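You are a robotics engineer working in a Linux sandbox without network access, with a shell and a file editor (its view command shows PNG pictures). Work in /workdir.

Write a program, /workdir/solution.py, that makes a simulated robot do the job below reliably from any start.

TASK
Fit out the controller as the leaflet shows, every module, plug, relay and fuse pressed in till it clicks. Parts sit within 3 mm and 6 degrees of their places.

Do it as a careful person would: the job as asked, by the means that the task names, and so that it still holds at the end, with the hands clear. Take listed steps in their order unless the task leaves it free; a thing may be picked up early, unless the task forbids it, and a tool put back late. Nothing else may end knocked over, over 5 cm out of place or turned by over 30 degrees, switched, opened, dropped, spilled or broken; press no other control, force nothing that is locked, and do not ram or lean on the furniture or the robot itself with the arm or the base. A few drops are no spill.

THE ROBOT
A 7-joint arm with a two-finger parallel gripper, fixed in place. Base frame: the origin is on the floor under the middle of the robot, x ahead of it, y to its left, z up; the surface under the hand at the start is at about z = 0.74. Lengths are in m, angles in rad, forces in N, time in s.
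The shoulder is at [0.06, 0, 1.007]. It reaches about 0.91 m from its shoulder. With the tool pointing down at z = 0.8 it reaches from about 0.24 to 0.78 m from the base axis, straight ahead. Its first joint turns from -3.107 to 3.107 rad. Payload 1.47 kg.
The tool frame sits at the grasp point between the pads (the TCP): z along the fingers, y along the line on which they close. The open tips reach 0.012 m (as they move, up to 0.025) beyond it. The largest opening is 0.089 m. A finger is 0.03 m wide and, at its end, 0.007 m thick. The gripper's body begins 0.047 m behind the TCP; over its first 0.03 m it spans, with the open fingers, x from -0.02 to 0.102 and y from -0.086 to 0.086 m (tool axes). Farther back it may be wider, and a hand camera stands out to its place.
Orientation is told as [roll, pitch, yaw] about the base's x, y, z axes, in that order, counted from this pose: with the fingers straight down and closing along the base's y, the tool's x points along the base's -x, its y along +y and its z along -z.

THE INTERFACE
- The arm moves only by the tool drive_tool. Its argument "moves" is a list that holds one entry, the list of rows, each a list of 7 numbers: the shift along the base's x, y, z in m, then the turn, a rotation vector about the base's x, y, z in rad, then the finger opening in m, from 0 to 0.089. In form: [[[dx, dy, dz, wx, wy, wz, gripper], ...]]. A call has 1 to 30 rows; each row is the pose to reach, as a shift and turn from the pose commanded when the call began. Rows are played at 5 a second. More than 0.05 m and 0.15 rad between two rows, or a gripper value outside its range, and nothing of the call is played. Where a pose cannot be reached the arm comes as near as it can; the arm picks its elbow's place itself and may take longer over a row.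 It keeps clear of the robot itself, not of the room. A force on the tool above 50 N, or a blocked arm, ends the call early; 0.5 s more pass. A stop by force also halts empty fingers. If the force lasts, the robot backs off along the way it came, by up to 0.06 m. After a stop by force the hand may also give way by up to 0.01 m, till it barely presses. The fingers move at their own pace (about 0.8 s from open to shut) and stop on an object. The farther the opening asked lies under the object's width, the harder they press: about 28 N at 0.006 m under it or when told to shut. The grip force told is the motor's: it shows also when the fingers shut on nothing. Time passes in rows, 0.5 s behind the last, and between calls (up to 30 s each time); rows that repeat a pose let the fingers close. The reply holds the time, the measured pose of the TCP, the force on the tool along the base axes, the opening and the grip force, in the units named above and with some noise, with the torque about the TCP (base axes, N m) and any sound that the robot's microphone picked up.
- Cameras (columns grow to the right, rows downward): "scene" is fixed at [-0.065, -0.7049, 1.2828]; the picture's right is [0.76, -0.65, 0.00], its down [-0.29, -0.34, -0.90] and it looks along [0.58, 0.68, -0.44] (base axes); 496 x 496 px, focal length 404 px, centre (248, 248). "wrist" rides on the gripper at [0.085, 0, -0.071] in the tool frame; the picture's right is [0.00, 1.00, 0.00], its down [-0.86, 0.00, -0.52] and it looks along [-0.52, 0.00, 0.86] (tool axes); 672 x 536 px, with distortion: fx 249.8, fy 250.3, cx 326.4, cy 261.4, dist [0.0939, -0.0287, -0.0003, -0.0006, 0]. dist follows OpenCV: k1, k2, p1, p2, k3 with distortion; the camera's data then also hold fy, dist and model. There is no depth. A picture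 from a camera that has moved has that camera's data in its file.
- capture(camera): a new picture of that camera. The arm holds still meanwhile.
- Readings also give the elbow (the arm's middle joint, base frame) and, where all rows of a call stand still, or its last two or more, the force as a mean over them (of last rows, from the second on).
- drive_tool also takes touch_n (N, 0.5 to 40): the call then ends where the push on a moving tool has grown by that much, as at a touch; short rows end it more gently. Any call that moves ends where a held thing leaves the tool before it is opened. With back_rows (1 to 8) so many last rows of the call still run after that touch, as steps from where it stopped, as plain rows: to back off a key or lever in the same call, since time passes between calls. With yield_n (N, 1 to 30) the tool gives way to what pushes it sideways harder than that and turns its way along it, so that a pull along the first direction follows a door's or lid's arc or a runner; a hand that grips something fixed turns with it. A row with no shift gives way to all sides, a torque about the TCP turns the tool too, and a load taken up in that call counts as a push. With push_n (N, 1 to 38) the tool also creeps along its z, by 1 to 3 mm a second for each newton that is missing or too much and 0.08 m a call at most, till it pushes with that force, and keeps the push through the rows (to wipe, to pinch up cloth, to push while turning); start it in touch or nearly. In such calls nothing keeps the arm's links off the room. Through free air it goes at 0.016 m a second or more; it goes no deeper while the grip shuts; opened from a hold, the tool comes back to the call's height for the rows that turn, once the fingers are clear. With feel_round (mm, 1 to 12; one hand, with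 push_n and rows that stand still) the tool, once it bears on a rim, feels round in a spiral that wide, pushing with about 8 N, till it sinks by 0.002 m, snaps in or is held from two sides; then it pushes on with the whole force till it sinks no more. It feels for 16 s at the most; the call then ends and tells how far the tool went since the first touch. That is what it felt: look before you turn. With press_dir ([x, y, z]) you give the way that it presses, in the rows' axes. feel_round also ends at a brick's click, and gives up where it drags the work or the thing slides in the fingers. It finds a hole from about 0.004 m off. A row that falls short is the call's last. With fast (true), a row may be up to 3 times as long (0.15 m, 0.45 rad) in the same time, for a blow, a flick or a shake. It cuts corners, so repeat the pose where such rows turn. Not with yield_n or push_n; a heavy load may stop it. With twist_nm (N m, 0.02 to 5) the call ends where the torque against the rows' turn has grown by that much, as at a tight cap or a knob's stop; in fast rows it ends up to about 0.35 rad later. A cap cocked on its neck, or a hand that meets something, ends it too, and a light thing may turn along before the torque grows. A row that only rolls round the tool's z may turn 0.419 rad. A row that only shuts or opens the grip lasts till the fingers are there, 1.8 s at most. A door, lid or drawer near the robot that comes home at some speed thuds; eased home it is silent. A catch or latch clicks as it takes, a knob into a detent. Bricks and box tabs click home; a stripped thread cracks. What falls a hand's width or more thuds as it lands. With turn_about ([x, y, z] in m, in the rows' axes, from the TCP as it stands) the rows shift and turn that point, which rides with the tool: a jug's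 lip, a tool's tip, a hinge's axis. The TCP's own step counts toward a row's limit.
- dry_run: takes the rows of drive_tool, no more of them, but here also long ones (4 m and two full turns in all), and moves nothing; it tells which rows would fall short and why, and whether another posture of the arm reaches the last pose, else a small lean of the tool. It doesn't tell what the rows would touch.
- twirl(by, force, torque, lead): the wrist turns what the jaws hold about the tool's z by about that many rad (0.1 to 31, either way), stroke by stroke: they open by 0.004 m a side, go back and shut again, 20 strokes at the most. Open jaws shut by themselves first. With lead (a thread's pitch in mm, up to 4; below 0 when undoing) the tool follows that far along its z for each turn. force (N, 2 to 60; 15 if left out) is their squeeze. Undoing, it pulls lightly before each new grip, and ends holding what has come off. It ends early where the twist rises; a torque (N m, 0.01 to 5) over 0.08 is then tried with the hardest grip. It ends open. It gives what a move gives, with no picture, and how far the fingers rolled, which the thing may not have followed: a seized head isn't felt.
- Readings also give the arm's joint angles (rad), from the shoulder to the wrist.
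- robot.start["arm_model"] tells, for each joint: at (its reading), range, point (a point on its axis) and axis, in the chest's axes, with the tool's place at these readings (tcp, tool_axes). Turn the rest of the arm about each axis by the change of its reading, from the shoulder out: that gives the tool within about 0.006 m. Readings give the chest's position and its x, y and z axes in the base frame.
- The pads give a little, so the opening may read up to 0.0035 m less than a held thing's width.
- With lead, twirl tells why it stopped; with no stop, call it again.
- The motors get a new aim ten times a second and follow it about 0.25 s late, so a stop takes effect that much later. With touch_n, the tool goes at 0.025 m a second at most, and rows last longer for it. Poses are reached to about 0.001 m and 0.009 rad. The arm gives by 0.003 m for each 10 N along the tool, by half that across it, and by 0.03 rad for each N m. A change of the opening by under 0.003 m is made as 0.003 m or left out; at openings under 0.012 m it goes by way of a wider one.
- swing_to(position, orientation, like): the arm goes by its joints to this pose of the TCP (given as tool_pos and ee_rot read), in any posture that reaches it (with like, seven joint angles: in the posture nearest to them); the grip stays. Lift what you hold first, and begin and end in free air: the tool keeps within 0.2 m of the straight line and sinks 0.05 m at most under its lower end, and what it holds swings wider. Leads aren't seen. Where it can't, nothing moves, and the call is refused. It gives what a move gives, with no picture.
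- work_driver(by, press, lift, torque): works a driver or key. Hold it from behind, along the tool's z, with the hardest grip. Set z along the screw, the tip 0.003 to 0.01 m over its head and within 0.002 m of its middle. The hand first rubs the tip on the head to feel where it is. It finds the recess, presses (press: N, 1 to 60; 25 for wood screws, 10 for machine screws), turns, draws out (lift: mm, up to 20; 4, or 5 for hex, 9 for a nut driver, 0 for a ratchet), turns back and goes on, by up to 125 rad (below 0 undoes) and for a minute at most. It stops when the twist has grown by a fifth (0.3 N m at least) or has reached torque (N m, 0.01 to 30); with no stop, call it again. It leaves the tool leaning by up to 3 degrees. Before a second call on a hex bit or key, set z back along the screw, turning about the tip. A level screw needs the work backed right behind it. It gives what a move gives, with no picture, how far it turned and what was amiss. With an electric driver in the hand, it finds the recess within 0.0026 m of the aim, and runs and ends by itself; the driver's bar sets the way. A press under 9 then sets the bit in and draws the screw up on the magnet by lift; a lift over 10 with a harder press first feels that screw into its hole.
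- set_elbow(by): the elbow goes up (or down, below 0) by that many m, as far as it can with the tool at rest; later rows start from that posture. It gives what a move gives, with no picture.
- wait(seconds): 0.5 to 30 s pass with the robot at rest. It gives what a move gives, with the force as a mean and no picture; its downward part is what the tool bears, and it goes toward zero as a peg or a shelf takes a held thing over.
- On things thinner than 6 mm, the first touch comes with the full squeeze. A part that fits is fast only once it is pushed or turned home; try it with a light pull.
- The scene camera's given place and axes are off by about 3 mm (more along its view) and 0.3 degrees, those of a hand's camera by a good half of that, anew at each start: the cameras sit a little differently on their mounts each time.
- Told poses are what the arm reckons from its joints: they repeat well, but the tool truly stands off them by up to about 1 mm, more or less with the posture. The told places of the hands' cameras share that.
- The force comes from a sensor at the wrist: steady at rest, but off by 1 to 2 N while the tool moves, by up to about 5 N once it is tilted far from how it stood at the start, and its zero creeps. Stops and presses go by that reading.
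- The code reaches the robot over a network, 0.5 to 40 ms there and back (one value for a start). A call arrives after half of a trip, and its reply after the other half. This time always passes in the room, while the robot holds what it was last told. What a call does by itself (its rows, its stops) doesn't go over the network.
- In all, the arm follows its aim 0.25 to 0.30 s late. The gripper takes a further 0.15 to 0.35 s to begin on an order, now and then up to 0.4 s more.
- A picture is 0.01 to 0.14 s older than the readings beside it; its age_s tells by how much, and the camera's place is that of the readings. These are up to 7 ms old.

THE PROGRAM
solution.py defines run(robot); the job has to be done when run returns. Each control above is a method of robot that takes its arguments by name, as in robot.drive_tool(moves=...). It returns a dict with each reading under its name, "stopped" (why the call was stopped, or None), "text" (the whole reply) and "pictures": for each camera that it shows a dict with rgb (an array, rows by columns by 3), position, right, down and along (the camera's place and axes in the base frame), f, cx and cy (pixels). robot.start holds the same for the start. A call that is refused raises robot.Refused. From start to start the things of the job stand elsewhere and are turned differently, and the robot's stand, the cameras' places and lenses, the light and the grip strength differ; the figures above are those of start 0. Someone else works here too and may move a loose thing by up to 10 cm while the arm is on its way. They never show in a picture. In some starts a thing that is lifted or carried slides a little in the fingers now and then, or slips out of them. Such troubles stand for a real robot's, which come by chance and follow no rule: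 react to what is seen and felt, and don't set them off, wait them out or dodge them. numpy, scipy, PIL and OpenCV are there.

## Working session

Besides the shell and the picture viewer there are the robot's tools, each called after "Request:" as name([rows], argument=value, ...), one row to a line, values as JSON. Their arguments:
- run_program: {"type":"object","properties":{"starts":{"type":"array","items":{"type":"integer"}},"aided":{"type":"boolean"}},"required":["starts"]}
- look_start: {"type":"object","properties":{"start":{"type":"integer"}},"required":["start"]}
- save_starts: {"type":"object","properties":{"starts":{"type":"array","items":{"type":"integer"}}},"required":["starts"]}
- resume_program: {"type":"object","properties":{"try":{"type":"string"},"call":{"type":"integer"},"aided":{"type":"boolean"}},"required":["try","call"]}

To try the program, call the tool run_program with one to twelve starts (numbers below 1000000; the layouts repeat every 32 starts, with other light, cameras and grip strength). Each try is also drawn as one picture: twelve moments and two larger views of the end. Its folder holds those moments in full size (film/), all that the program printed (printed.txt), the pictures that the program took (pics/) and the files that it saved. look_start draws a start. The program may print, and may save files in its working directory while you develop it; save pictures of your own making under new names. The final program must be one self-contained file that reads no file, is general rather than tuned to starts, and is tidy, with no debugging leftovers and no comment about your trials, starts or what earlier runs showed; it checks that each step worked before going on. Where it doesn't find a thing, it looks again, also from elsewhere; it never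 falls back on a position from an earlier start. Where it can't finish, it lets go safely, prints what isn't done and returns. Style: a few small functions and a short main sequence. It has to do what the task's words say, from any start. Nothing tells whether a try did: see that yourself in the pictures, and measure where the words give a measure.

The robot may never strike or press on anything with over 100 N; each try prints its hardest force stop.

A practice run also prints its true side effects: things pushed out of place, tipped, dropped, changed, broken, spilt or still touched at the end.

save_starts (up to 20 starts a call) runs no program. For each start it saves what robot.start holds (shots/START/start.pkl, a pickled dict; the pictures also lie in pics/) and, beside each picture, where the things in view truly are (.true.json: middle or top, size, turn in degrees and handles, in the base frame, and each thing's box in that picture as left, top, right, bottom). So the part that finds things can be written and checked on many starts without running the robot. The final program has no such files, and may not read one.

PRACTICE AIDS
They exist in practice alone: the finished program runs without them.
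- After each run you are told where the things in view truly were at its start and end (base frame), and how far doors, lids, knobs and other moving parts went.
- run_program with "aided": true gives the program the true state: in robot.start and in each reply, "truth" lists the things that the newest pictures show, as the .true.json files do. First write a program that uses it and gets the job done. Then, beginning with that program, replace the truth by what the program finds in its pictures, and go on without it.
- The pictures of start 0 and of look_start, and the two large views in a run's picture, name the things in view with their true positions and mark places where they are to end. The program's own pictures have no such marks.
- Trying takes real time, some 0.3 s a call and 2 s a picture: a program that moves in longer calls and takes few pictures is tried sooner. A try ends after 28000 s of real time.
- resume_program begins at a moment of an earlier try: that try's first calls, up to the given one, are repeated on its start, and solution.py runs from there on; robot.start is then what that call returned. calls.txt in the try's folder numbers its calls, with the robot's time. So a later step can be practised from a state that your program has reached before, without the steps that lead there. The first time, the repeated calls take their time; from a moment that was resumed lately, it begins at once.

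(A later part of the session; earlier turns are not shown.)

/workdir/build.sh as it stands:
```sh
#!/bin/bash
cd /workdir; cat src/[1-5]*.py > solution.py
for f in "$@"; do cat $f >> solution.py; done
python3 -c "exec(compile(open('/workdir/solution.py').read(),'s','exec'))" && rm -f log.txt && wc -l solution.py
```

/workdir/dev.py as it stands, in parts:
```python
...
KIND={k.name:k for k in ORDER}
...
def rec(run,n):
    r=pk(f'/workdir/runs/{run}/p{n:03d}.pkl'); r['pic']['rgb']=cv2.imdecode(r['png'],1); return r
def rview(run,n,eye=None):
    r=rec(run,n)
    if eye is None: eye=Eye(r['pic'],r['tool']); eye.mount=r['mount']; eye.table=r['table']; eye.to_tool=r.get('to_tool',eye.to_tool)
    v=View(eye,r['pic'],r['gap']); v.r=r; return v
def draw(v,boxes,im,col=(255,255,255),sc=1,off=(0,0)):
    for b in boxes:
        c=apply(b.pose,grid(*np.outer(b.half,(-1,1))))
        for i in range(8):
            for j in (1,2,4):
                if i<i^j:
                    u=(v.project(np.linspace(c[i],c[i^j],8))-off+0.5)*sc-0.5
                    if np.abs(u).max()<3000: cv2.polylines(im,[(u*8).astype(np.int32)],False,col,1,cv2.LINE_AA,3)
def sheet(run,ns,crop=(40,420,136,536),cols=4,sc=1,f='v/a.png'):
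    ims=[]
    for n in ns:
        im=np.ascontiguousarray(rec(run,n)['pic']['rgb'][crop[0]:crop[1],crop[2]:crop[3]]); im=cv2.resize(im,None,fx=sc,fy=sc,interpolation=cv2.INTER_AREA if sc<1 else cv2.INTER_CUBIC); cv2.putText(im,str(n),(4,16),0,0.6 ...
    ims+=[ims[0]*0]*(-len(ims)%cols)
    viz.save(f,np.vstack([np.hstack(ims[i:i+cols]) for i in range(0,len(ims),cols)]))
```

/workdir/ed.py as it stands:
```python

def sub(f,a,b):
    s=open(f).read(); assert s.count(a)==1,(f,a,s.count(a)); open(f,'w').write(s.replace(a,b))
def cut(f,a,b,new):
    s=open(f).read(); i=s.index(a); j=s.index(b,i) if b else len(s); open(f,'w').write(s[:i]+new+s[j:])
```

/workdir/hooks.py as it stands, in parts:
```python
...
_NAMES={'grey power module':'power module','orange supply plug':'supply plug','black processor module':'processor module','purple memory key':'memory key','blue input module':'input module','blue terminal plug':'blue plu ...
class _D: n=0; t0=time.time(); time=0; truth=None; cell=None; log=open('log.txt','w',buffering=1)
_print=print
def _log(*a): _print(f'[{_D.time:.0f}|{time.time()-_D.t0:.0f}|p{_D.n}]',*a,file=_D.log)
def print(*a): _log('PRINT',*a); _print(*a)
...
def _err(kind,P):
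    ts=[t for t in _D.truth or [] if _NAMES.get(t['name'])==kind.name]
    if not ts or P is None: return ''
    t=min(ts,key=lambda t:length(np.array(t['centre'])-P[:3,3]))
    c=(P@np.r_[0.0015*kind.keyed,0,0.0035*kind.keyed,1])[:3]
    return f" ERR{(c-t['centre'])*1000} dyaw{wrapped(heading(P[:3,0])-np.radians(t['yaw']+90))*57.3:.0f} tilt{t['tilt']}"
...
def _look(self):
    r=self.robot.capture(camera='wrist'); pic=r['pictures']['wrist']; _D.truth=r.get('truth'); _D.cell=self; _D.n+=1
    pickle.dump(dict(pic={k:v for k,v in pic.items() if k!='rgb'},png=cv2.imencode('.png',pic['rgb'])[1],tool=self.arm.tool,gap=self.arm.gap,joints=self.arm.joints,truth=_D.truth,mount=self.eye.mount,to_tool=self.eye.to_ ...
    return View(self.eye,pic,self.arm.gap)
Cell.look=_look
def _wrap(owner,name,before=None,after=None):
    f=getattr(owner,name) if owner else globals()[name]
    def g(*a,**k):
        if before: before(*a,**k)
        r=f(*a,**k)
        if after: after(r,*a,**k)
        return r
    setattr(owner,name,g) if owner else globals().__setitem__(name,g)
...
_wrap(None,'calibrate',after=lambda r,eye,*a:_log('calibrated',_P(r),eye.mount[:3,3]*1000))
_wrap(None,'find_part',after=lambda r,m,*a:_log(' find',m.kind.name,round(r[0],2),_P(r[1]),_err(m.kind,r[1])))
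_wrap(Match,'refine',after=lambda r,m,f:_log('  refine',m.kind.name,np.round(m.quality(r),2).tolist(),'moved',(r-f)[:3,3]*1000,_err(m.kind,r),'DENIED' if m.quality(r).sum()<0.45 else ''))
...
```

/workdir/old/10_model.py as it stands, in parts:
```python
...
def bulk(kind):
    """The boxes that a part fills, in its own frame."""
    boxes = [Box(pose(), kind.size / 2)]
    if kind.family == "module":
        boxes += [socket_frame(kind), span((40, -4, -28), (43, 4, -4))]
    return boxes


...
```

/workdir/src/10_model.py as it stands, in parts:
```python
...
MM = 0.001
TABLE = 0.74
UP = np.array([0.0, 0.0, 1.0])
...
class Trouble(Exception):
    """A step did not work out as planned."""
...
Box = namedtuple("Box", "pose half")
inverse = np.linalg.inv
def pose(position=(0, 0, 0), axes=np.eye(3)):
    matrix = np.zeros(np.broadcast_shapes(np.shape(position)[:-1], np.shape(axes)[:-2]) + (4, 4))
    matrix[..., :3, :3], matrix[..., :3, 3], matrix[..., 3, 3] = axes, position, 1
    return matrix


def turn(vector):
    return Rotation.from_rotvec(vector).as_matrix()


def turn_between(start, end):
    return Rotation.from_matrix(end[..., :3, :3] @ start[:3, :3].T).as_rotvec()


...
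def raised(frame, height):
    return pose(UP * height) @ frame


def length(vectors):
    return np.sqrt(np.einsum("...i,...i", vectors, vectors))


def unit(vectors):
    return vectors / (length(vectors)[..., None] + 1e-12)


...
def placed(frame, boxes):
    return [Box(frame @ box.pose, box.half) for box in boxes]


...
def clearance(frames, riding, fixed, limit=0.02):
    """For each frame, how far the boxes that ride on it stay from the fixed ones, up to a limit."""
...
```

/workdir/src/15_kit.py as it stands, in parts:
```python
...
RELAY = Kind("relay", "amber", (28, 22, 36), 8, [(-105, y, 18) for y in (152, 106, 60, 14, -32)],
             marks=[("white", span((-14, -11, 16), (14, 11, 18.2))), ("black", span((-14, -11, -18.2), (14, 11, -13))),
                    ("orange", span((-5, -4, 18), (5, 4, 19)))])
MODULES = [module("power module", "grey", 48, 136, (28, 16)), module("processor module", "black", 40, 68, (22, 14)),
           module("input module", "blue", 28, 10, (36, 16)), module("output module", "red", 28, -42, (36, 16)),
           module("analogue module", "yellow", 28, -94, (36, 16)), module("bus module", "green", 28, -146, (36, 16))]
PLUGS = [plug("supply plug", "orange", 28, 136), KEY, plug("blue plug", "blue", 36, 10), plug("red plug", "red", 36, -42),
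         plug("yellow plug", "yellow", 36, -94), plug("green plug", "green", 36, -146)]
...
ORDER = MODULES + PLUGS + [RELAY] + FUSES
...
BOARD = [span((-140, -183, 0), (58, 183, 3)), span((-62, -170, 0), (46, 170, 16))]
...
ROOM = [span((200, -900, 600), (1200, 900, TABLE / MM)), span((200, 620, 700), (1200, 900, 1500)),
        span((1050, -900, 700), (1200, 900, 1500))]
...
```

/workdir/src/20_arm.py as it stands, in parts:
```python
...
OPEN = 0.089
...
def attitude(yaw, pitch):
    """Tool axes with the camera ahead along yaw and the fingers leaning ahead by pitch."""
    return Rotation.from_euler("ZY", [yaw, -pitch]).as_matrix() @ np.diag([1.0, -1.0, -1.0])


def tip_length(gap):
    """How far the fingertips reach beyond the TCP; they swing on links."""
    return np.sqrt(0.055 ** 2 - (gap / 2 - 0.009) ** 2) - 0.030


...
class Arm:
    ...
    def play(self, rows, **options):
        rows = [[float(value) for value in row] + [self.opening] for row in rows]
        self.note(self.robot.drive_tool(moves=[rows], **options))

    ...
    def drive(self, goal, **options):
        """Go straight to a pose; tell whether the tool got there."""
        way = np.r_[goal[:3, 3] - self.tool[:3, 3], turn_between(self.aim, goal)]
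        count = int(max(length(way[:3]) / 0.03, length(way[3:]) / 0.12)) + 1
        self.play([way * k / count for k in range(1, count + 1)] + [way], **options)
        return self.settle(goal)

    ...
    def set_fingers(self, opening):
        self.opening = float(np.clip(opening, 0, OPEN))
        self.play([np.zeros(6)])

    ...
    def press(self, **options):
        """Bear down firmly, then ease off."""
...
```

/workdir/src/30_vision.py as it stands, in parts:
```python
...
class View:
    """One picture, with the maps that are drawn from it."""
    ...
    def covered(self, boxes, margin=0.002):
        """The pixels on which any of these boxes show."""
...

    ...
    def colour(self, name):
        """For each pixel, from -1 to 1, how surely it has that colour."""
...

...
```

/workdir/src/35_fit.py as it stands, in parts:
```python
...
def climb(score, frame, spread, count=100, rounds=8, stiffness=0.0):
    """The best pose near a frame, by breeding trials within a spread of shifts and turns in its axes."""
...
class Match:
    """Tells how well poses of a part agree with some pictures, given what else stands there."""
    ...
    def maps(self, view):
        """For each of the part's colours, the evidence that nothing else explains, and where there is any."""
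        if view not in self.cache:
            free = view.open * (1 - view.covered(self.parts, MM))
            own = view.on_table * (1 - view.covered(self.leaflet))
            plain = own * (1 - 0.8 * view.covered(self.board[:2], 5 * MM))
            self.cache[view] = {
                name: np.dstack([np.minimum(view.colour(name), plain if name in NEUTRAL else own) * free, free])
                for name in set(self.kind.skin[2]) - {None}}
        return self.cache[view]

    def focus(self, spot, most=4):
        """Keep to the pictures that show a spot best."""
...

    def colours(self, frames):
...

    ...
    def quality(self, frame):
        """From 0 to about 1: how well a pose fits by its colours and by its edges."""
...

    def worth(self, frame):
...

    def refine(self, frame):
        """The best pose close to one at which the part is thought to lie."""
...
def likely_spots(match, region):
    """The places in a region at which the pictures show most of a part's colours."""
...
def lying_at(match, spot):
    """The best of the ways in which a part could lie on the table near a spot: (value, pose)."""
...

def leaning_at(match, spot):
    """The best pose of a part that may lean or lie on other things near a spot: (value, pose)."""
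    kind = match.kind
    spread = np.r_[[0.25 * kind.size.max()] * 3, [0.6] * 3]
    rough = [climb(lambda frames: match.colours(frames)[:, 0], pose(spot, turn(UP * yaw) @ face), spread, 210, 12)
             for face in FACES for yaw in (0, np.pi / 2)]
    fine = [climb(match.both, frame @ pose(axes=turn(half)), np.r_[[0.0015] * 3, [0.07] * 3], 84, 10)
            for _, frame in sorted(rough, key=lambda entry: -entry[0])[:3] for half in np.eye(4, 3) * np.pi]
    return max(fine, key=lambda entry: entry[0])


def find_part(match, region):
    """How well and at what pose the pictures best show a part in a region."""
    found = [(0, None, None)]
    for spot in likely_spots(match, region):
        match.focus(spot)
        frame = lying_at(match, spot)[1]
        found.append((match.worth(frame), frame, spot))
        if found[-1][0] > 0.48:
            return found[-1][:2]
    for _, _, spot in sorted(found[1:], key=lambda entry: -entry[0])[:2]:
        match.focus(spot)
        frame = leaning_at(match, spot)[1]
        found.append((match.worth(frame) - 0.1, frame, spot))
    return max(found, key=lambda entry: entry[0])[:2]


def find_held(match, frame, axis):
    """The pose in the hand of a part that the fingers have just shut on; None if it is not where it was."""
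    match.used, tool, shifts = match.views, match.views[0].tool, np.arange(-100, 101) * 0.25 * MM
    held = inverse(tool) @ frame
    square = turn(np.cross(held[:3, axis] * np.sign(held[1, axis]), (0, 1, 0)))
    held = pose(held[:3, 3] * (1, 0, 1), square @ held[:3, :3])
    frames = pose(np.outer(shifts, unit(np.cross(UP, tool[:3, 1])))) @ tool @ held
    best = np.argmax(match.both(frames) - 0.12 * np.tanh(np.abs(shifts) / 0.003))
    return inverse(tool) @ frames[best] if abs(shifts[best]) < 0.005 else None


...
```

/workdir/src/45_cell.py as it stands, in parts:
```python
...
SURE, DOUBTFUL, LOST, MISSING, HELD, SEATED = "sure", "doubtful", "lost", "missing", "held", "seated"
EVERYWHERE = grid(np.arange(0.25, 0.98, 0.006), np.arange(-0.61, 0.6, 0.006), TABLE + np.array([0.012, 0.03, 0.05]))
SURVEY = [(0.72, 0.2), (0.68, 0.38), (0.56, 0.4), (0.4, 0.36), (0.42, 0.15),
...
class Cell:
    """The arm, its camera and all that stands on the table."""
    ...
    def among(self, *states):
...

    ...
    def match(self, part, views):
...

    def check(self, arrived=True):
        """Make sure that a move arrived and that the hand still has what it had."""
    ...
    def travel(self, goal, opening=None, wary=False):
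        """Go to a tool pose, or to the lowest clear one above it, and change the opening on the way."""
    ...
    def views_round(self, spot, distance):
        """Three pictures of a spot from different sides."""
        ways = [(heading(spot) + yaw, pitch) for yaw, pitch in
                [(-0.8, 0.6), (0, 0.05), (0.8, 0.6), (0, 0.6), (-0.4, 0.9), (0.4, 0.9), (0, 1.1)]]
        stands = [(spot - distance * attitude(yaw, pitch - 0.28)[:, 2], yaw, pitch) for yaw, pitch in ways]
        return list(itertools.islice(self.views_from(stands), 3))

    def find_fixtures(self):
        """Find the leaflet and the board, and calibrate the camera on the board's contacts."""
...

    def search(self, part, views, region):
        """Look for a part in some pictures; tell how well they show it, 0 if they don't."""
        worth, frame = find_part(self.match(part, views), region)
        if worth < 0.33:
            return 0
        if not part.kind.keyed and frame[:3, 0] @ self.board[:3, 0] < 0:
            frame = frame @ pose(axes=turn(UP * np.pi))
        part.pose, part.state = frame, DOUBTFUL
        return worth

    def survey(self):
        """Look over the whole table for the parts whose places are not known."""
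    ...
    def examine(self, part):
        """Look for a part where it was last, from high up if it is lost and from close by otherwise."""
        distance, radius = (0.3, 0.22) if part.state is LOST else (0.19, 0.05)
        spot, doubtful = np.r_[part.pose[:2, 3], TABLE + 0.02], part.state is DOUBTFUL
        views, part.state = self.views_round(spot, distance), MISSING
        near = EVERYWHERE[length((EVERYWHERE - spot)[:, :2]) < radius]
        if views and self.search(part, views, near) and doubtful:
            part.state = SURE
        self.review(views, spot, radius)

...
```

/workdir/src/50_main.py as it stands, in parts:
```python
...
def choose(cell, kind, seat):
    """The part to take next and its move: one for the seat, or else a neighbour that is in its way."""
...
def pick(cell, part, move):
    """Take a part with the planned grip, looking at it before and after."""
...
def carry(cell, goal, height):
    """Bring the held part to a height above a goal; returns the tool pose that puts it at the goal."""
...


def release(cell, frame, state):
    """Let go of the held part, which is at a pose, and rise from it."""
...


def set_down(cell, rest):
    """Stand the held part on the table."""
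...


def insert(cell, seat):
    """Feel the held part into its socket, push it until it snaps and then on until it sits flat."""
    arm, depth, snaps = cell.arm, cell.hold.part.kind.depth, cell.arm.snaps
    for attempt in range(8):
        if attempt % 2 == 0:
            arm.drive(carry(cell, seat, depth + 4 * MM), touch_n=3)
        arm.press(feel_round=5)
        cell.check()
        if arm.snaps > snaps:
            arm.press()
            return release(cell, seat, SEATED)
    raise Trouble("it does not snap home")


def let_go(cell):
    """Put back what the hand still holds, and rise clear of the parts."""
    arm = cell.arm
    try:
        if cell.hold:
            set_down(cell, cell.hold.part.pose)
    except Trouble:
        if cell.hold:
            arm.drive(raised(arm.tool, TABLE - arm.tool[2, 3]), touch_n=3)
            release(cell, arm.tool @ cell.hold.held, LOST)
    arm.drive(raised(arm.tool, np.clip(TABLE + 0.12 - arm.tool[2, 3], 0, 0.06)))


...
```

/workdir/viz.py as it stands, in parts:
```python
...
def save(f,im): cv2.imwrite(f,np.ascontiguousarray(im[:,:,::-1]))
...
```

```bash
cd /workdir && python3 - <<'E'
from ed import *
cut('src/50_main.py','def insert(cell','def let_go','''def press_flat(cell, part):
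    """Press a part that has snapped in down with the fingertips, so that it sits flat."""
    opening, top = (0.012, 35 * MM) if part.kind.keyed else (0, part.kind.size[2] / 2)
    tool = part.pose @ pose(UP * (top + tip_length(opening)), attitude(0, 0))
    cell.travel(raised(tool, 0.02), opening)
    cell.arm.drive(raised(tool, -3 * MM), touch_n=3)
    cell.arm.press(yield_n=3)
    cell.arm.drive(raised(cell.arm.tool, 0.04))


def insert(cell, seat):
    """Feel the held part into its socket and push it until it snaps."""
    arm, part, snaps = cell.arm, cell.hold.part, cell.arm.snaps
    for _ in range(5):
        arm.drive(carry(cell, seat, part.kind.depth + 4 * MM), touch_n=3)
        arm.press(feel_round=5)
        if arm.snaps > snaps:
            return release(cell, seat, SEATED)
        arm.drive(raised(arm.tool, 0.03))
    raise Trouble("it does not snap home")


''')
E
cat > exp7.py <<'E'
_TILT=itertools.cycle([(0,3),(0,-3),(3,0),(0,-3.5),(-3,0),(2,-3),(0,-2.5)])
def _tilt(cell,tag):
    r=cell.robot.capture(camera='wrist'); _D.truth=r.get('truth'); _log('  ',tag,_err(_K[0],_K[1]))
_K=[0,0]
def _insertA(cell, seat):
    arm, depth, snaps = cell.arm, cell.hold.part.kind.depth, cell.arm.snaps
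    part=cell.hold.part; kind=part.kind; _K[:]=kind,seat
    rx,ry=next(_TILT); _log('TILT',kind.name,rx,ry)
    foot=pose(-UP*kind.size[2]/2)
    for attempt in range(5):
        goal=seat@foot@pose(axes=turn(np.radians([rx,ry,0])))@inverse(foot) if attempt==0 else seat
        arm.drive(carry(cell, goal, depth + 7 * MM), touch_n=3)
        arm.press(feel_round=5)
        if arm.snaps > snaps:
            _tilt(cell,'snapped'); t=arm.tool
            arm.press(yield_n=1); _log('   turned',np.degrees(turn_between(t,arm.tool)))
            release(cell, seat, SEATED)
            _tilt(cell,'released')
            press_flat(cell,part)
            _tilt(cell,'pressed')
            return
        arm.drive(raised(arm.tool, 0.03))
    raise Trouble("it does not snap home")
_R=np.random.default_rng(int(time.time()))
_dropped={}
_insert0=insert
def _insertB(cell,seat):
    part=cell.hold.part; key=tuple(seat[:3,3].round(3))
    if key in _dropped or _R.random()>0.7: 
        _dropped[key]=1
        return _insert0(cell,seat)
    _dropped[key]=1
    a=part.pose[:3,3]; b=seat[:3,3]
    for _ in range(100):
        p=a+(b-a)*_R.uniform(0.3,0.97)
        q=(inverse(cell.board)@np.r_[p,1])[:3]
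        if -0.15<q[0]<0.07 and abs(q[1])<0.19: break
    p[2]=b[2]+0.04
    cell.travel(pose(p,turn(_R.normal(size=3)*0.08)@seat[:3,:3])@inverse(cell.hold.held))
    _log('DROP',part.kind.name,(cell.arm.tool@cell.hold.held)[:3,3]*1000)
    arm=cell.arm; d=unit((b-a)*(1,1,0))
    arm.opening=min(OPEN,arm.gap+0.02); arm.play([np.r_[d*0.012*k,0,0,0] for k in (1,2,3,4)]); arm.aim=arm.tool
    arm.set_fingers(0); cell.check()
_run0=run
def run(robot):
    global insert
    x=[t for t in robot.start['truth'] if 'power' in t['name']][0]['centre'][0]
    insert=_insertA if abs(x-0.812)<0.002 else _insertB
    _run0(robot)
E
./build.sh hooks.py exp7.py
```

```text
1381 solution.py
```

Request:
run_program(starts=[6,9], aided=true)

```text
start 6: the program ran to its end; ended at 1126 s after 723 calls; force stops 0; side effects: none; picture: runs/016_start6/film.png
truly, at the start (base frame, m): grey power module middle [0.812, 0.338, 0.771], turned -46.0 degrees; orange supply plug middle [0.463, -0.27, 0.753], turned -84.0 degrees; black processor module middle [0.675, -0.254, 0.771], turned -121.0 degrees; purple memory key middle [0.544, 0.452, 0.753], turned -116.0 degrees; blue input module middle [0.678, 0.319, 0.771], turned -102.0 degrees; blue terminal plug middle [0.505, 0.303, 0.753], turned -113.0 degrees; red output module middle [0.663, -0.48, 0.771], turned -92.0 degrees; red terminal plug middle [0.448, -0.341, 0.753], turned -125.0 degrees; yellow analogue module middle [0.711, -0.386, 0.771], turned -102.0 degrees; yellow terminal plug middle [0.653, -0.324, 0.753], turned -113.0 degrees; green bus module middle [0.67, 0.208, 0.771], turned -66.0 degrees; green terminal plug middle [0.526, 0.213, 0.753], turned -72.0 degrees; plug-in relay middle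 [0.408, 0.381, 0.758], turned -69.0 degrees; plug-in relay middle [0.465, -0.157, 0.758], turned -106.0 degrees; plug-in relay middle [0.4, 0.191, 0.758], turned -91.0 degrees; plug-in relay middle [0.626, -0.374, 0.758], turned -90.0 degrees
truly, at the end (base frame, m): grey power module middle [0.646, 0.116, 0.787], turned -90.0 degrees; orange supply plug middle [0.628, 0.116, 0.825], turned -90.0 degrees; black processor module middle [0.646, 0.048, 0.787], turned -90.0 degrees; purple memory key middle [0.628, 0.048, 0.825], turned -90.0 degrees; blue input module middle [0.646, -0.01, 0.787], turned -90.0 degrees; blue terminal plug middle [0.628, -0.01, 0.825], turned -90.0 degrees; red output module middle [0.646, -0.062, 0.787], turned -90.0 degrees; red terminal plug middle [0.628, -0.062, 0.825], turned -90.0 degrees; yellow analogue module middle [0.646, -0.114, 0.787], turned -90.0 degrees; yellow terminal plug middle [0.628, -0.114, 0.825], turned -91.0 degrees; green bus module middle [0.646, -0.166, 0.787], turned -90.0 degrees; green terminal plug middle [0.628, -0.166, 0.825], turned -90.0 degrees; plug-in relay middle [0.539, -0.052, 0.776], turned -90.0 degrees; plug-in relay middle [0.539, 0.04, 0.776], turned -90.0 degrees; plug-in relay middle [0.539, 0.086, 0.776], turned -90.0 degrees; plug-in relay middle [0.539, -0.006, 0.776], turned -90.0 degrees
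All parts are fitted.

start 9: the program ran to its end; ended at 4429 s after 3232 calls; force stops 0; side effects: none; picture: runs/016_start9/film.png
truly, at the start (base frame, m): grey power module middle [0.705, 0.402, 0.771], turned -114.0 degrees; orange supply plug middle [0.466, -0.188, 0.753], turned -112.0 degrees; black processor module middle [0.715, -0.254, 0.771], turned -84.0 degrees; purple memory key middle [0.486, 0.414, 0.753], turned -100.0 degrees; blue input module middle [0.711, 0.292, 0.771], turned -85.0 degrees; blue terminal plug middle [0.533, 0.292, 0.753], turned -74.0 degrees; red output module middle [0.782, -0.409, 0.771], turned -92.0 degrees; red terminal plug middle [0.452, -0.391, 0.753], turned -127.0 degrees; yellow analogue module middle [0.747, -0.336, 0.771], turned -88.0 degrees; yellow terminal plug middle [0.653, -0.306, 0.753], turned -86.0 degrees; green bus module middle [0.722, 0.194, 0.771], turned -77.0 degrees; green terminal plug middle [0.492, 0.218, 0.753], turned -121.0 degrees; plug-in relay middle [0.393, 0.264, 0.758], turned -105.0 degrees; plug-in relay middle [0.478, -0.282, 0.758], turned -77.0 degrees; plug-in relay middle [0.639, 0.235, 0.758], turned -111.0 degrees; plug-in relay middle [0.374, -0.314, 0.758], turned -58.0 degrees
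truly, at the end (base frame, m): grey power module middle [0.767, 0.076, 0.792], turned 84.0 degrees; orange supply plug middle [0.466, -0.188, 0.753], turned -112.0 degrees; black processor module middle [0.715, -0.254, 0.771], turned -84.0 degrees; purple memory key middle [0.486, 0.414, 0.753], turned -100.0 degrees; blue input module middle [0.711, 0.292, 0.771], turned -85.0 degrees; blue terminal plug middle [0.533, 0.292, 0.753], turned -74.0 degrees; red output module middle [0.782, -0.409, 0.771], turned -92.0 degrees; red terminal plug middle [0.452, -0.391, 0.753], turned -127.0 degrees; yellow analogue module middle [0.747, -0.336, 0.771], turned -88.0 degrees; yellow terminal plug middle [0.653, -0.306, 0.753], turned -86.0 degrees; green bus module middle [0.725, 0.198, 0.771], turned -80.0 degrees; green terminal plug middle [0.492, 0.218, 0.753], turned -121.0 degrees; plug-in relay middle [0.393, 0.264, 0.758], turned -105.0 degrees; plug-in relay middle [0.478, -0.282, 0.758], turned -77.0 degrees; plug-in relay middle [0.639, 0.235, 0.758], turned -111.0 degrees; plug-in relay middle [0.374, -0.314, 0.758], turned -58.0 degrees
power module: it slipped out of the fingers
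power module: it is nowhere to be seen
power module: it is nowhere to be seen
power module: it is nowhere to be seen
power module: it is nowhere to be seen
power module: it is nowhere to be seen
power module: it is nowhere to be seen
power module: it is nowhere to be seen
power module: it is nowhere to be seen
power module: it is nowhere to be seen
power module: it is nowhere to be seen
power module: it is nowhere to be seen
power module: it is nowhere to be seen
power module: it is nowhere to be seen
Not fitted: power module, processor module, input module, output module, analogue module, bus module, supply plug, memory key, blue plug, red plug, yellow plug, green plug, relay, relay, relay, relay, relay, 1 A fuse, 2 A fuse, 4 A fuse
```

```bash
cd /workdir; grep "TILT\|snapped\|released\|pressed\|turned\|PRINT\|snaps 0 went.*feel\|feel_round.*snaps 0" runs/016_start6/log.txt | cut -c1-110 | sed 's/^\[[^]]*\] *//' | paste -sd' ' | sed 's/TILT/\nTILT/g; s/dyaw-\?[0-9]* //g; s/ERR//g'
```

```text
TILT power module 0 3 snapped  [-0.2 -1.5  0.6] tilt0 turned [ 0.3 -0.3  0.5] released  [-0.2 -1.5 -0.4] tilt0 pressed  [-0.2 -1.5  0.6] tilt0 
TILT processor module 0 -3 press {'feel_round': 5} snaps 0 went [-1.  -0.2 -5.1] [ 0.   0.2 -0.6] snapped  [-0.3 -1.5  0.6] tilt0 turned [ 0.3 -0.1  0.2] released  [-0.3 -1.5 -0.4] tilt0 pressed  [ 1.7 -1.5 -1.4] tilt2 
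TILT input module 3 0 press {'feel_round': 5} snaps 0 went [-0.4  0.7 -3.4] [ 2.  -3.5  0.5] snapped  [ 0.6 -2.5 -1.4] tilt2 turned [-0.2 -0.1 -0. ] released  [-0.4 -2.5 -0.4] tilt1 pressed  [-0.4 -1.5  0.6] tilt0 
TILT output module 0 -3.5 press {'feel_round': 5} snaps 0 went [-0.8 -0.1 -3.8] [9.  5.9 0.2] snapped  [-0.5 -1.5 -0.4] tilt1 turned [ 0.5 -1.   0.1] released  [-0.5 -1.5 -0.4] tilt1 pressed  [-0.5 -1.5  0.6] tilt0 
TILT analogue module -3 0 snapped  [-0.6 -2.5 -0.4] tilt2 turned [ 0.7 -0.2  0.1] released  [-0.6 -2.5 -0.4] tilt2 pressed  [-0.6 -1.5  0.6] tilt0 
TILT bus module 2 -3 press {'feel_round': 5} snaps 0 went [-0.8  0.2 -4.4] [ 0.4 -0.4 -1. ] press {'feel_round': 5} snaps 0 went [-4.3  0.1 -5.9] [5.8 4.4 5.2] press {'feel_round': 5} snaps 0 went [-4.1  0.  -5.5] [-0.1 -0.5 -0.4] snapped  [-0.7 -1.5  0.6] tilt0 turned [ 0.2 -0.   0.3] released  [-0.7 -1.5  0.6] tilt0 pressed  [-0.7 -1.5  0.6] tilt0 
TILT supply plug 0 -2.5 snapped  [ 0.3 -1.4  0.1] tilt2 turned [ 0.   0.3 -0.1] released  [ 0.3 -1.4  0.1] tilt1 pressed  [ 0.3 -1.4  0.1] tilt0 
TILT memory key 0 3 snapped  [-0.8 -1.4  0.1] tilt2 turned [-0.  -0.7  0. ] released  [ 0.2 -1.4  0.1] tilt1 pressed  [ 0.2 -1.4  0.1] tilt0 
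TILT blue plug 0 -3 snapped  [ 1.1 -1.4 -0.9] tilt4 turned [-0.   0.4  0.1] released  [ 1.1 -1.4 -0.9] tilt3 pressed  [ 0.1 -1.4  0.1] tilt0 
TILT red plug 3 0 snapped  [-0.  -1.4  0.1] tilt3 turned [-0.3  0.2  0. ] released  [-0.  -1.4  0.1] tilt2 pressed  [-0.  -1.4  0.1] tilt0 
TILT yellow plug 0 -3.5 snapped  [-0.1 -1.4 -0.9] tilt3 turned [ 0.2  0.3 -0.1] released  [ 0.9 -2.4 -0.9] tilt3 pressed  [-0.1 -1.4  0.1] tilt0 
TILT green plug -3 0 snapped  [-0.2 -2.4  0.1] tilt2 turned [ 0.3 -0.1  0. ] released  [-0.2 -2.4  0.1] tilt2 pressed  [-0.2 -1.4  0.1] tilt0 
TILT relay 2 -3 press {'feel_round': 5} snaps 0 went [-1.6 -1.3 -6.3] [ 0.9 -0.6  0.7] snapped  [139.3 -60.3  18.1] tilt0 turned [-0.1  0.3  0.1] released  [139.3 -60.3  18.1] tilt0 pressed  [139.3 -60.3  18.1] tilt0 
TILT relay 0 -2.5 press {'feel_round': 5} snaps 0 went [-1.9 -1.3 -6.4] [ 1.  -0.4 -0.8] snapped  [ 1.2 -1.3 -0.9] tilt3 turned [-0.3  0.  -0.1] released  [ 1.2 -1.3 -0.9] tilt3 pressed  [ 0.2 -1.3  0.1] tilt0 
TILT relay 0 3 snapped  [ 0.1 -1.3 -0.9] tilt1 turned [-0.4  0.   0.1] released  [ 0.1 -1.3  0.1] tilt0 pressed  [ 0.1 -1.3  0.1] tilt0 
TILT relay 0 -3 snapped  [ 2.1 -1.3 -1.9] tilt6 turned [-0.3  0.5  0.1] released  [ 1.1 -1.3 -1.9] tilt5 pressed  [ 0.1 -1.3  0.1] tilt0 
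TILT relay 3 0 snapped  [ 1.  -0.3 -1.9] tilt5 turned [-0.2  0.1  0.1] released  [ 1.  -0.3 -1.9] tilt5 pressed  [-0.  -1.3  0.1] tilt0 
TILT 1 A fuse 0 -3.5 snapped  turned [0.1 0.  0.1] released  pressed  
TILT 2 A fuse -3 0 snapped  turned [ 0.3 -0.2 -0. ] released  pressed  
TILT 4 A fuse 2 -3 snapped  turned [-0.2  0.2  0.1] released  pressed  PRINT All parts are fitted.
```

```bash
cd /workdir; grep -v "refine" runs/016_start9/log.txt | cut -c1-160 | sed -n 24,50p; cat > t1.py <<'E'
from dev import *
sheet('016_start9',[21,22,23,24,25,26],crop=(0,536,0,672),cols=3,sc=0.7)
print([t for t in rec('016_start9',22)['truth'] if 'power' in t['name']])
E
python3 t1.py; du -sh runs/016_start9
```

```text
[55|63|p18]  find 4 A fuse 0.6 [ 612.5 -462.9  754. ] yaw-179 up[0.0, 0.0, 1.0] 
[55|64|p18] MOVE power module seat from [703.2 403.1 768. ] yaw-25 up[0.0, 0.0, 1.0] axis 1 lean 25 twist 1.1 tip [ 7.   0.  -5.6]
[76|77|p20]   held (array([ 0.1,  0.3, -0. ]), [0.31, 0.5], ' ERR[0.1 0.7 0.4] dyaw-0 tilt0')
[76|77|p20]   gripped 0.048 27.7
[81|81|p20] DROP power module [654.6 169.4 863.8]
[84|84|p20] PRINT power module: it slipped out of the fingers
[86|85|p20]  EXAMINE power module lost
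[98|98|p23]  find power module 0.19 [773.3  77.1 778.3] yaw164 up[-0.63, -0.23, 0.74]  ERR[  2.9   1.  -12.1] dyaw-10 tilt52
[98|99|p23]  SURVEY
[130|134|p33]  find power module 0.41 [771.   76.2 789.6] yaw168 up[-0.8, -0.07, 0.6]  ERR[ 0.3  0.6 -1.5] dyaw-6 tilt52
[130|134|p33]  EXAMINE power module doubtful
[150|150|p36]  find power module 0.19 [769.6  74.7 764. ] yaw-9 up[0.0, -1.0, -0.0]  ERR[  4.6   1.9 -28. ] dyaw177 tilt52
[150|150|p36]  SURVEY
[181|186|p46]  find power module 0.4 [770.5  76.1 789.7] yaw170 up[-0.77, -0.07, 0.63]  ERR[-0.1  0.4 -1.2] dyaw-4 tilt52
[181|186|p46]  EXAMINE power module doubtful
[199|203|p49]  find power module 0.19 [771.5  78.  764. ] yaw177 up[0.0, -1.0, -0.0]  ERR[  2.8  -1.4 -28. ] dyaw3 tilt52
[199|203|p49]  SURVEY
[230|239|p59]  find power module 0.41 [770.6  76.5 789.7] yaw168 up[-0.79, -0.08, 0.61]  ERR[-0.1  0.8 -1.4] dyaw-6 tilt52
[230|239|p59]  EXAMINE power module doubtful
[248|256|p62]  find power module 0.2 [770.1  75.  764. ] yaw171 up[0.0, 1.0, 0.0]  ERR[  2.2   2.7 -28. ] dyaw-3 tilt52
[248|256|p62]  SURVEY
[280|293|p72]  find power module 0.42 [770.8  76.2 789.7] yaw170 up[-0.78, -0.07, 0.62]  ERR[ 0.2  0.5 -1.3] dyaw-4 tilt52
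[280|293|p72]  EXAMINE power module doubtful
[299|310|p75]  find power module 0.2 [771.   74.3 764. ] yaw-6 up[-0.0, -1.0, 0.0]  ERR[  5.9   1.6 -28. ] dyaw180 tilt52
[299|310|p75]  SURVEY
[331|345|p85]  find power module 0.39 [770.8  75.6 789.9] yaw171 up[-0.78, -0.03, 0.63]  ERR[ 0.1  0.  -1.1] dyaw-3 tilt52
[331|345|p85]  EXAMINE power module doubtful
[{'name': 'grey power module', 'centre': [0.767, 0.076, 0.792], 'size': [0.048, 0.083, 0.063], 'yaw': 84.0, 'tilt': 52, 'foot_top_z': [0.738, 0.845]}]
1.2G	runs/016_start9
```

View /workdir/v/a.png

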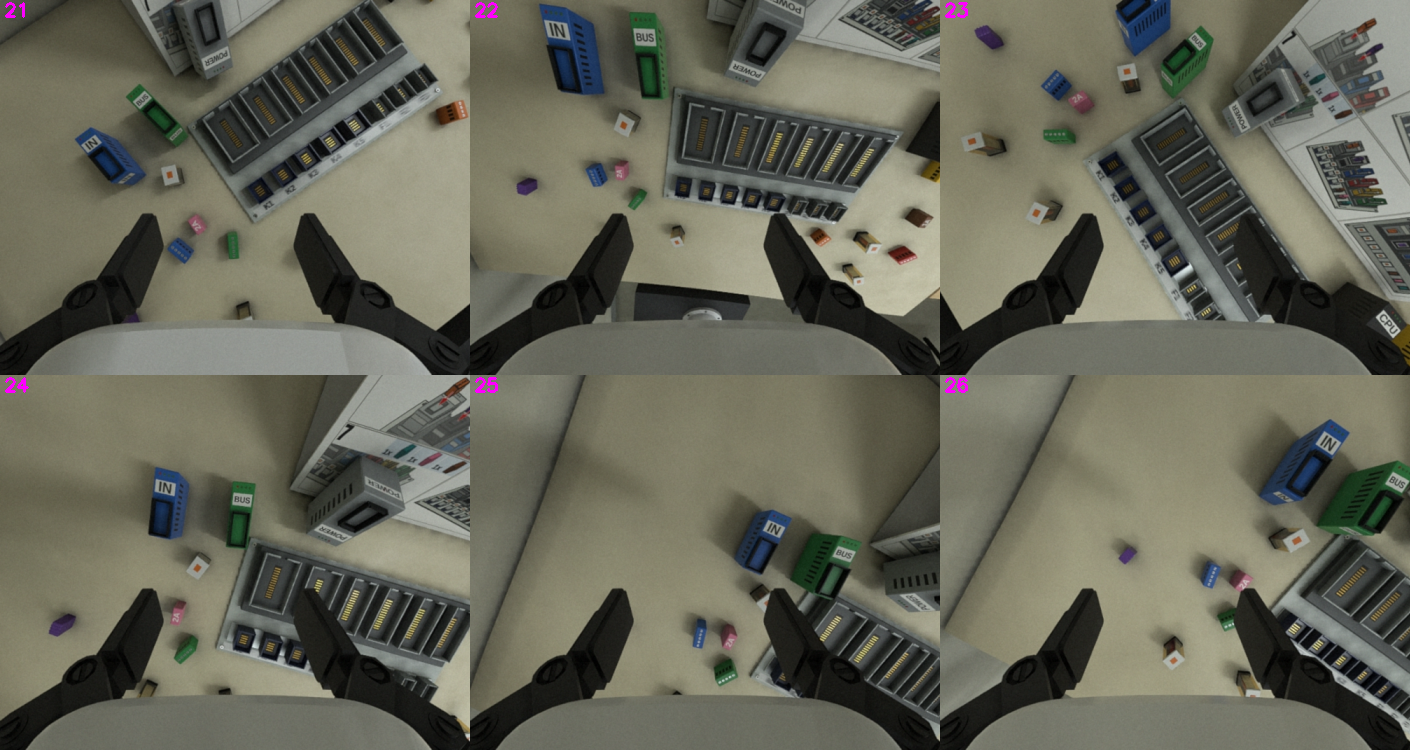

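```bash
cd /workdir; df -h . | tail -1; du -sh runs; cd runs/016_start9; rm -rf pics; ls p*.pkl | awk -F'[p.]' '$2>75' | xargs rm; cd ../..; for d in runs/01[2-6]*; do rm -rf $d/pics; done; du -sh runs; cat > t1.py <<'E'
from dev import *
run='016_start9'
def ctx(run,ns,kind,near=None):
    eye=None; vs=[]
    for n in ns: vs.append(rview(run,n,eye)); eye=vs[-1].eye
    r=vs[-1].r
    others=[b for k,p,s in r['parts'] if p is not None and s in(SURE,DOUBTFUL,SEATED) for b in placed(p,KIND[k].bulk)]
    return Match(kind,vs,others,placed(r['board'],BOARD),[Box(*b) for b in r['leaflet']])
kind=MODULES[0]
P=[p for k,p,s in rec(run,34)['parts'] if k==kind.name][0]
ims=[]
for ns in ([21,22,23],[34,35,36],[47,48,49]):
    m=ctx(run,ns,kind); m.parts=[b for b in m.parts if length(b.pose[:3,3]-P[:3,3])>0.05]; m.solids=m.parts+m.board+m.leaflet
    m.focus(P[:3,3]); F=m.refine(m.refine(P)); print(m.quality(F),F[:3,3]*1000,F[2,:3])
    if ns[0]<40:
      for v in m.views:
        im=np.ascontiguousarray(v.image.astype(np.uint8)); draw(v,placed(F,kind.bulk[:1]),im,(255,0,255))
        g=np.repeat((v.colour('grey')*127+128).astype(np.uint8)[...,None],3,2)
        ims.append(np.vstack([im[:340],g[:340]]))
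viz.save('v/a.png',cv2.resize(np.vstack([np.hstack(ims[:3]),np.hstack(ims[3:])]),None,fx=0.7,fy=0.7,interpolation=cv2.INTER_AREA))
E
python3 t1.py
```

```text
/dev/vda        252G  4.1G   78G   5% /
2.7G	runs
1.2G	runs
[0.3  0.64] [770.5   77.07 790.42] [-0.78 -0.08  0.62]
[0.3  0.54] [770.36  76.3  790.86] [-0.8  -0.06  0.6 ]
[0.29 0.57] [770.63  76.32 790.32] [-0.8  -0.06  0.6 ]
```

View /workdir/v/a.png

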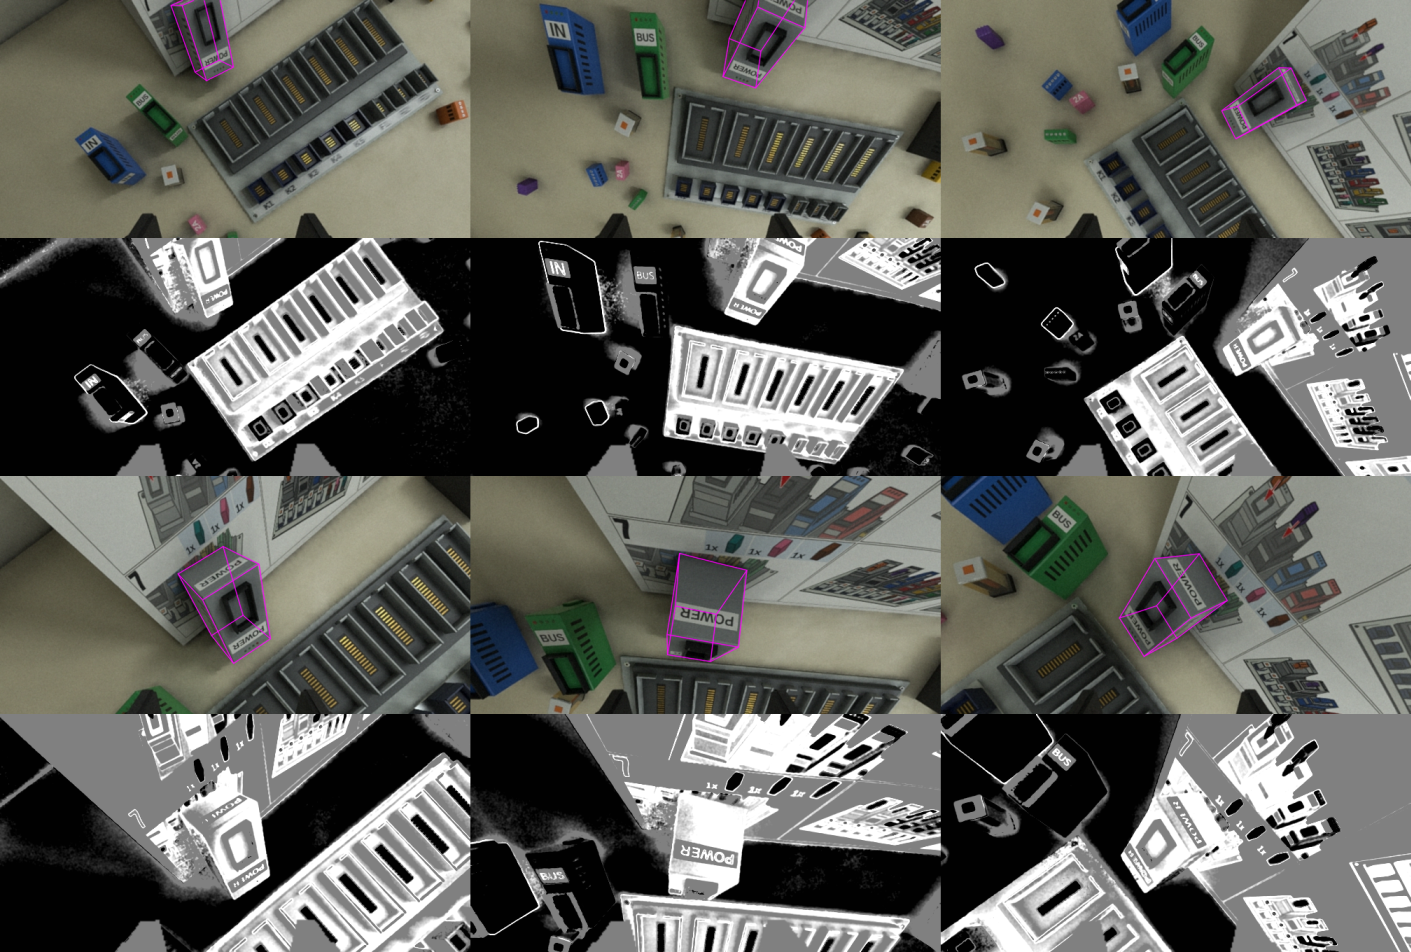

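```bash
cd /workdir && python3 - <<'E'
from ed import *
sub('src/35_fit.py','''            own = view.on_table * (1 - view.covered(self.leaflet))
            plain = own * (1 - 0.8 * view.covered(self.board[:2], 5 * MM))
''','''            own = view.on_table * (1 - 0.6 * view.covered(self.leaflet))
            plain = np.minimum(own, 1 - 0.6 * view.covered(self.board[:2], 5 * MM))
''')
cut('src/35_fit.py','def leaning_at','def find_held','''def leaning_at(match, spot):
    """The best pose of a part that may lean or lie on other things near a spot: (value, pose)."""
    kind = match.kind

    def score(votes):
        return lambda frames: votes(frames) - 40 * np.abs(clearance(frames, [kind.body], ROOM[:1] + match.solids))

    spread = np.r_[[0.25 * kind.size.max()] * 3, [0.6] * 3]
    rough = [climb(score(lambda frames: match.colours(frames)[:, 0]), pose(spot, turn(UP * yaw) @ face), spread, 210, 12)
             for face in FACES for yaw in (0, np.pi / 2)]
    fine = [climb(score(match.both), frame @ pose(axes=turn(half)), np.r_[[0.002] * 3, [0.1] * 3], 140, 14)
            for _, frame in sorted(rough, key=lambda entry: -entry[0])[:3] for half in np.eye(4, 3) * np.pi]
    return max(fine, key=lambda entry: entry[0])


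def find_part(match, region, guess=None):
    """How well and at what pose the pictures best show a part in a region."""
    found = [(0, None, None)]
    for spot in likely_spots(match, region):
        match.focus(spot)
        frame = lying_at(match, spot)[1]
        found.append((match.worth(frame), frame, spot))
        if found[-1][0] > 0.48:
            return found[-1][:2]
    for _, _, spot in sorted(found[1:], key=lambda entry: -entry[0])[:2]:
        match.focus(spot)
        frame = leaning_at(match, spot)[1]
        found.append((match.worth(frame) - 0.05, frame, spot))
    if guess is not None:
        match.focus(guess[:3, 3])
        frame = match.refine(guess)
        found.append((match.worth(frame) - 0.05, frame, None))
    return max(found, key=lambda entry: entry[0])[:2]


''')
sub('src/45_cell.py','def search(self, part, views, region):','def search(self, part, views, region, guess=None):')
sub('src/45_cell.py','find_part(self.match(part, views), region)','find_part(self.match(part, views), region, guess)')
sub('src/45_cell.py','np.array([0.012, 0.03, 0.05])','np.array([0.012, 0.03, 0.05, 0.085])')
sub('src/45_cell.py','''        spot, doubtful = np.r_[part.pose[:2, 3], TABLE + 0.02], part.state is DOUBTFUL
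''','''        doubtful = part.state is DOUBTFUL
        spot = part.pose[:3, 3] if doubtful else np.r_[part.pose[:2, 3], TABLE + 0.02]
''')
sub('src/45_cell.py','self.search(part, views, near) and doubtful','self.search(part, views, near, part.pose if doubtful else None) and doubtful')
sub('src/45_cell.py','[(-0.8, 0.6), (0, 0.05), (0.8, 0.6), (0, 0.6), (-0.4, 0.9), (0.4, 0.9), (0, 1.1)]','[(-0.9, 0.7), (0, -0.2), (0.9, 0.7), (0, 0.1), (0, 0.6), (-0.4, 0.9), (0.4, 0.9), (0, 1.1)]')
sub('src/50_main.py','''                insert(cell, seat)
''','''                insert(cell, seat)
                press_flat(cell, part)
''')
sub('hooks.py',"_wrap(None,'find_part',after=lambda r,m,*a:_log(' find',m.kind.name,","_wrap(None,'find_part',after=lambda r,m,region,*a:_log(' find',m.kind.name,[v.n for v in m.views],'region',np.round(np.r_[region.mean(0)[:2],np.ptp(region[:,0])/2],3).tolist(),")
sub('hooks.py',"    return View(self.eye,pic,self.arm.gap)\n","    if time.time()-_D.t0>_D.limit: raise RuntimeError('dev time limit')\n    v=View(self.eye,pic,self.arm.gap); v.n=_D.n; return v\n")
sub('hooks.py',"class _D: n=0;","class _D: limit=2000; n=0;")
E
cat > exp8.py <<'E'
_R=np.random.default_rng(int(time.time()*1000)%100000)
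_D.limit=3000
def _truthof(kind,near):
    ts=[t for t in _D.truth or [] if _NAMES.get(t['name'])==kind.name]
    return min(ts,key=lambda t:length(np.array(t['centre'])-near)) if ts else None
def _drop(cell,seat):
    part=cell.hold.part; a=part.pose[:3,3]; b=seat[:3,3]
    for _ in range(100):
        p=a+(b-a)*_R.uniform(0.3,0.97)+_R.normal(size=3)*0.01
        q=(inverse(cell.board)@np.r_[p,1])[:3]
        if -0.15<q[0]<0.07 and abs(q[1])<0.2: break
    p[2]=b[2]+0.03
    cell.travel(pose(p,turn(_R.normal(size=3)*0.08)@seat[:3,:3])@inverse(cell.hold.held))
    _log('DROP',part.kind.name,(cell.arm.tool@cell.hold.held)[:3,3]*1000)
    arm=cell.arm; d=unit((b-a)*(1,1,0))
    arm.opening=min(OPEN,arm.gap+0.008); arm.play([np.r_[d*0.008*k,0,0,0] for k in (1,2,3,4)]); arm.aim=arm.tool
    arm.set_fingers(0); cell.check()
def _locate(self, kind):
    for _ in range(4):
        wanted = [part for part in self.parts if part.kind is kind]
        doubtful = [part for part in wanted if part.state is DOUBTFUL]
        if self.among(LOST) or doubtful: self.examine((self.among(LOST) + doubtful)[0])
        elif any(part.state is SURE for part in wanted): return [part for part in wanted if part.state is SURE]
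        else: self.survey()
    raise KeyError
Cell.locate=_locate
def run(robot):
    cell=Cell(robot); cell.find_fixtures(); cell.survey()
    x=[t for t in robot.start['truth'] if 'power' in t['name']][0]['centre'][0]
    A=abs(x-0.812)<0.002
    for kind,seat in [(kind,cell.board@seat) for kind in ORDER for seat in kind.seats]:
        if A and kind in PLUGS: continue
        drops=(2 if A else 0) if kind.keyed else (1 if A or kind is RELAY else 2)
        fails=0; part=None
        for _ in range(9):
            try:
                part,move=choose(cell,kind,seat); pick(cell,part,move)
                if part.kind is kind and drops: drops-=1; _drop(cell,seat)
                if move.goal is seat: insert(cell,seat); _log('DONE',kind.name); break
                set_down(cell,move.goal)
            except Trouble as t:
                print(kind.name,t); let_go(cell); fails+='slipped' not in str(t)
                if fails>2: break
            except KeyError: break
        if part is not None and part.state is not SEATED:
            _log('ABANDON',kind.name,_truthof(kind,part.pose[:3,3])); t=_truthof(kind,part.pose[:3,3])
            if t and length(t['centre']-part.pose[:3,3])>0.01 and kind is not RELAY: part.pose=pose(t['centre'])
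            part.state=SEATED
E
./build.sh hooks.py exp8.py
```

```text
1391 solution.py
```

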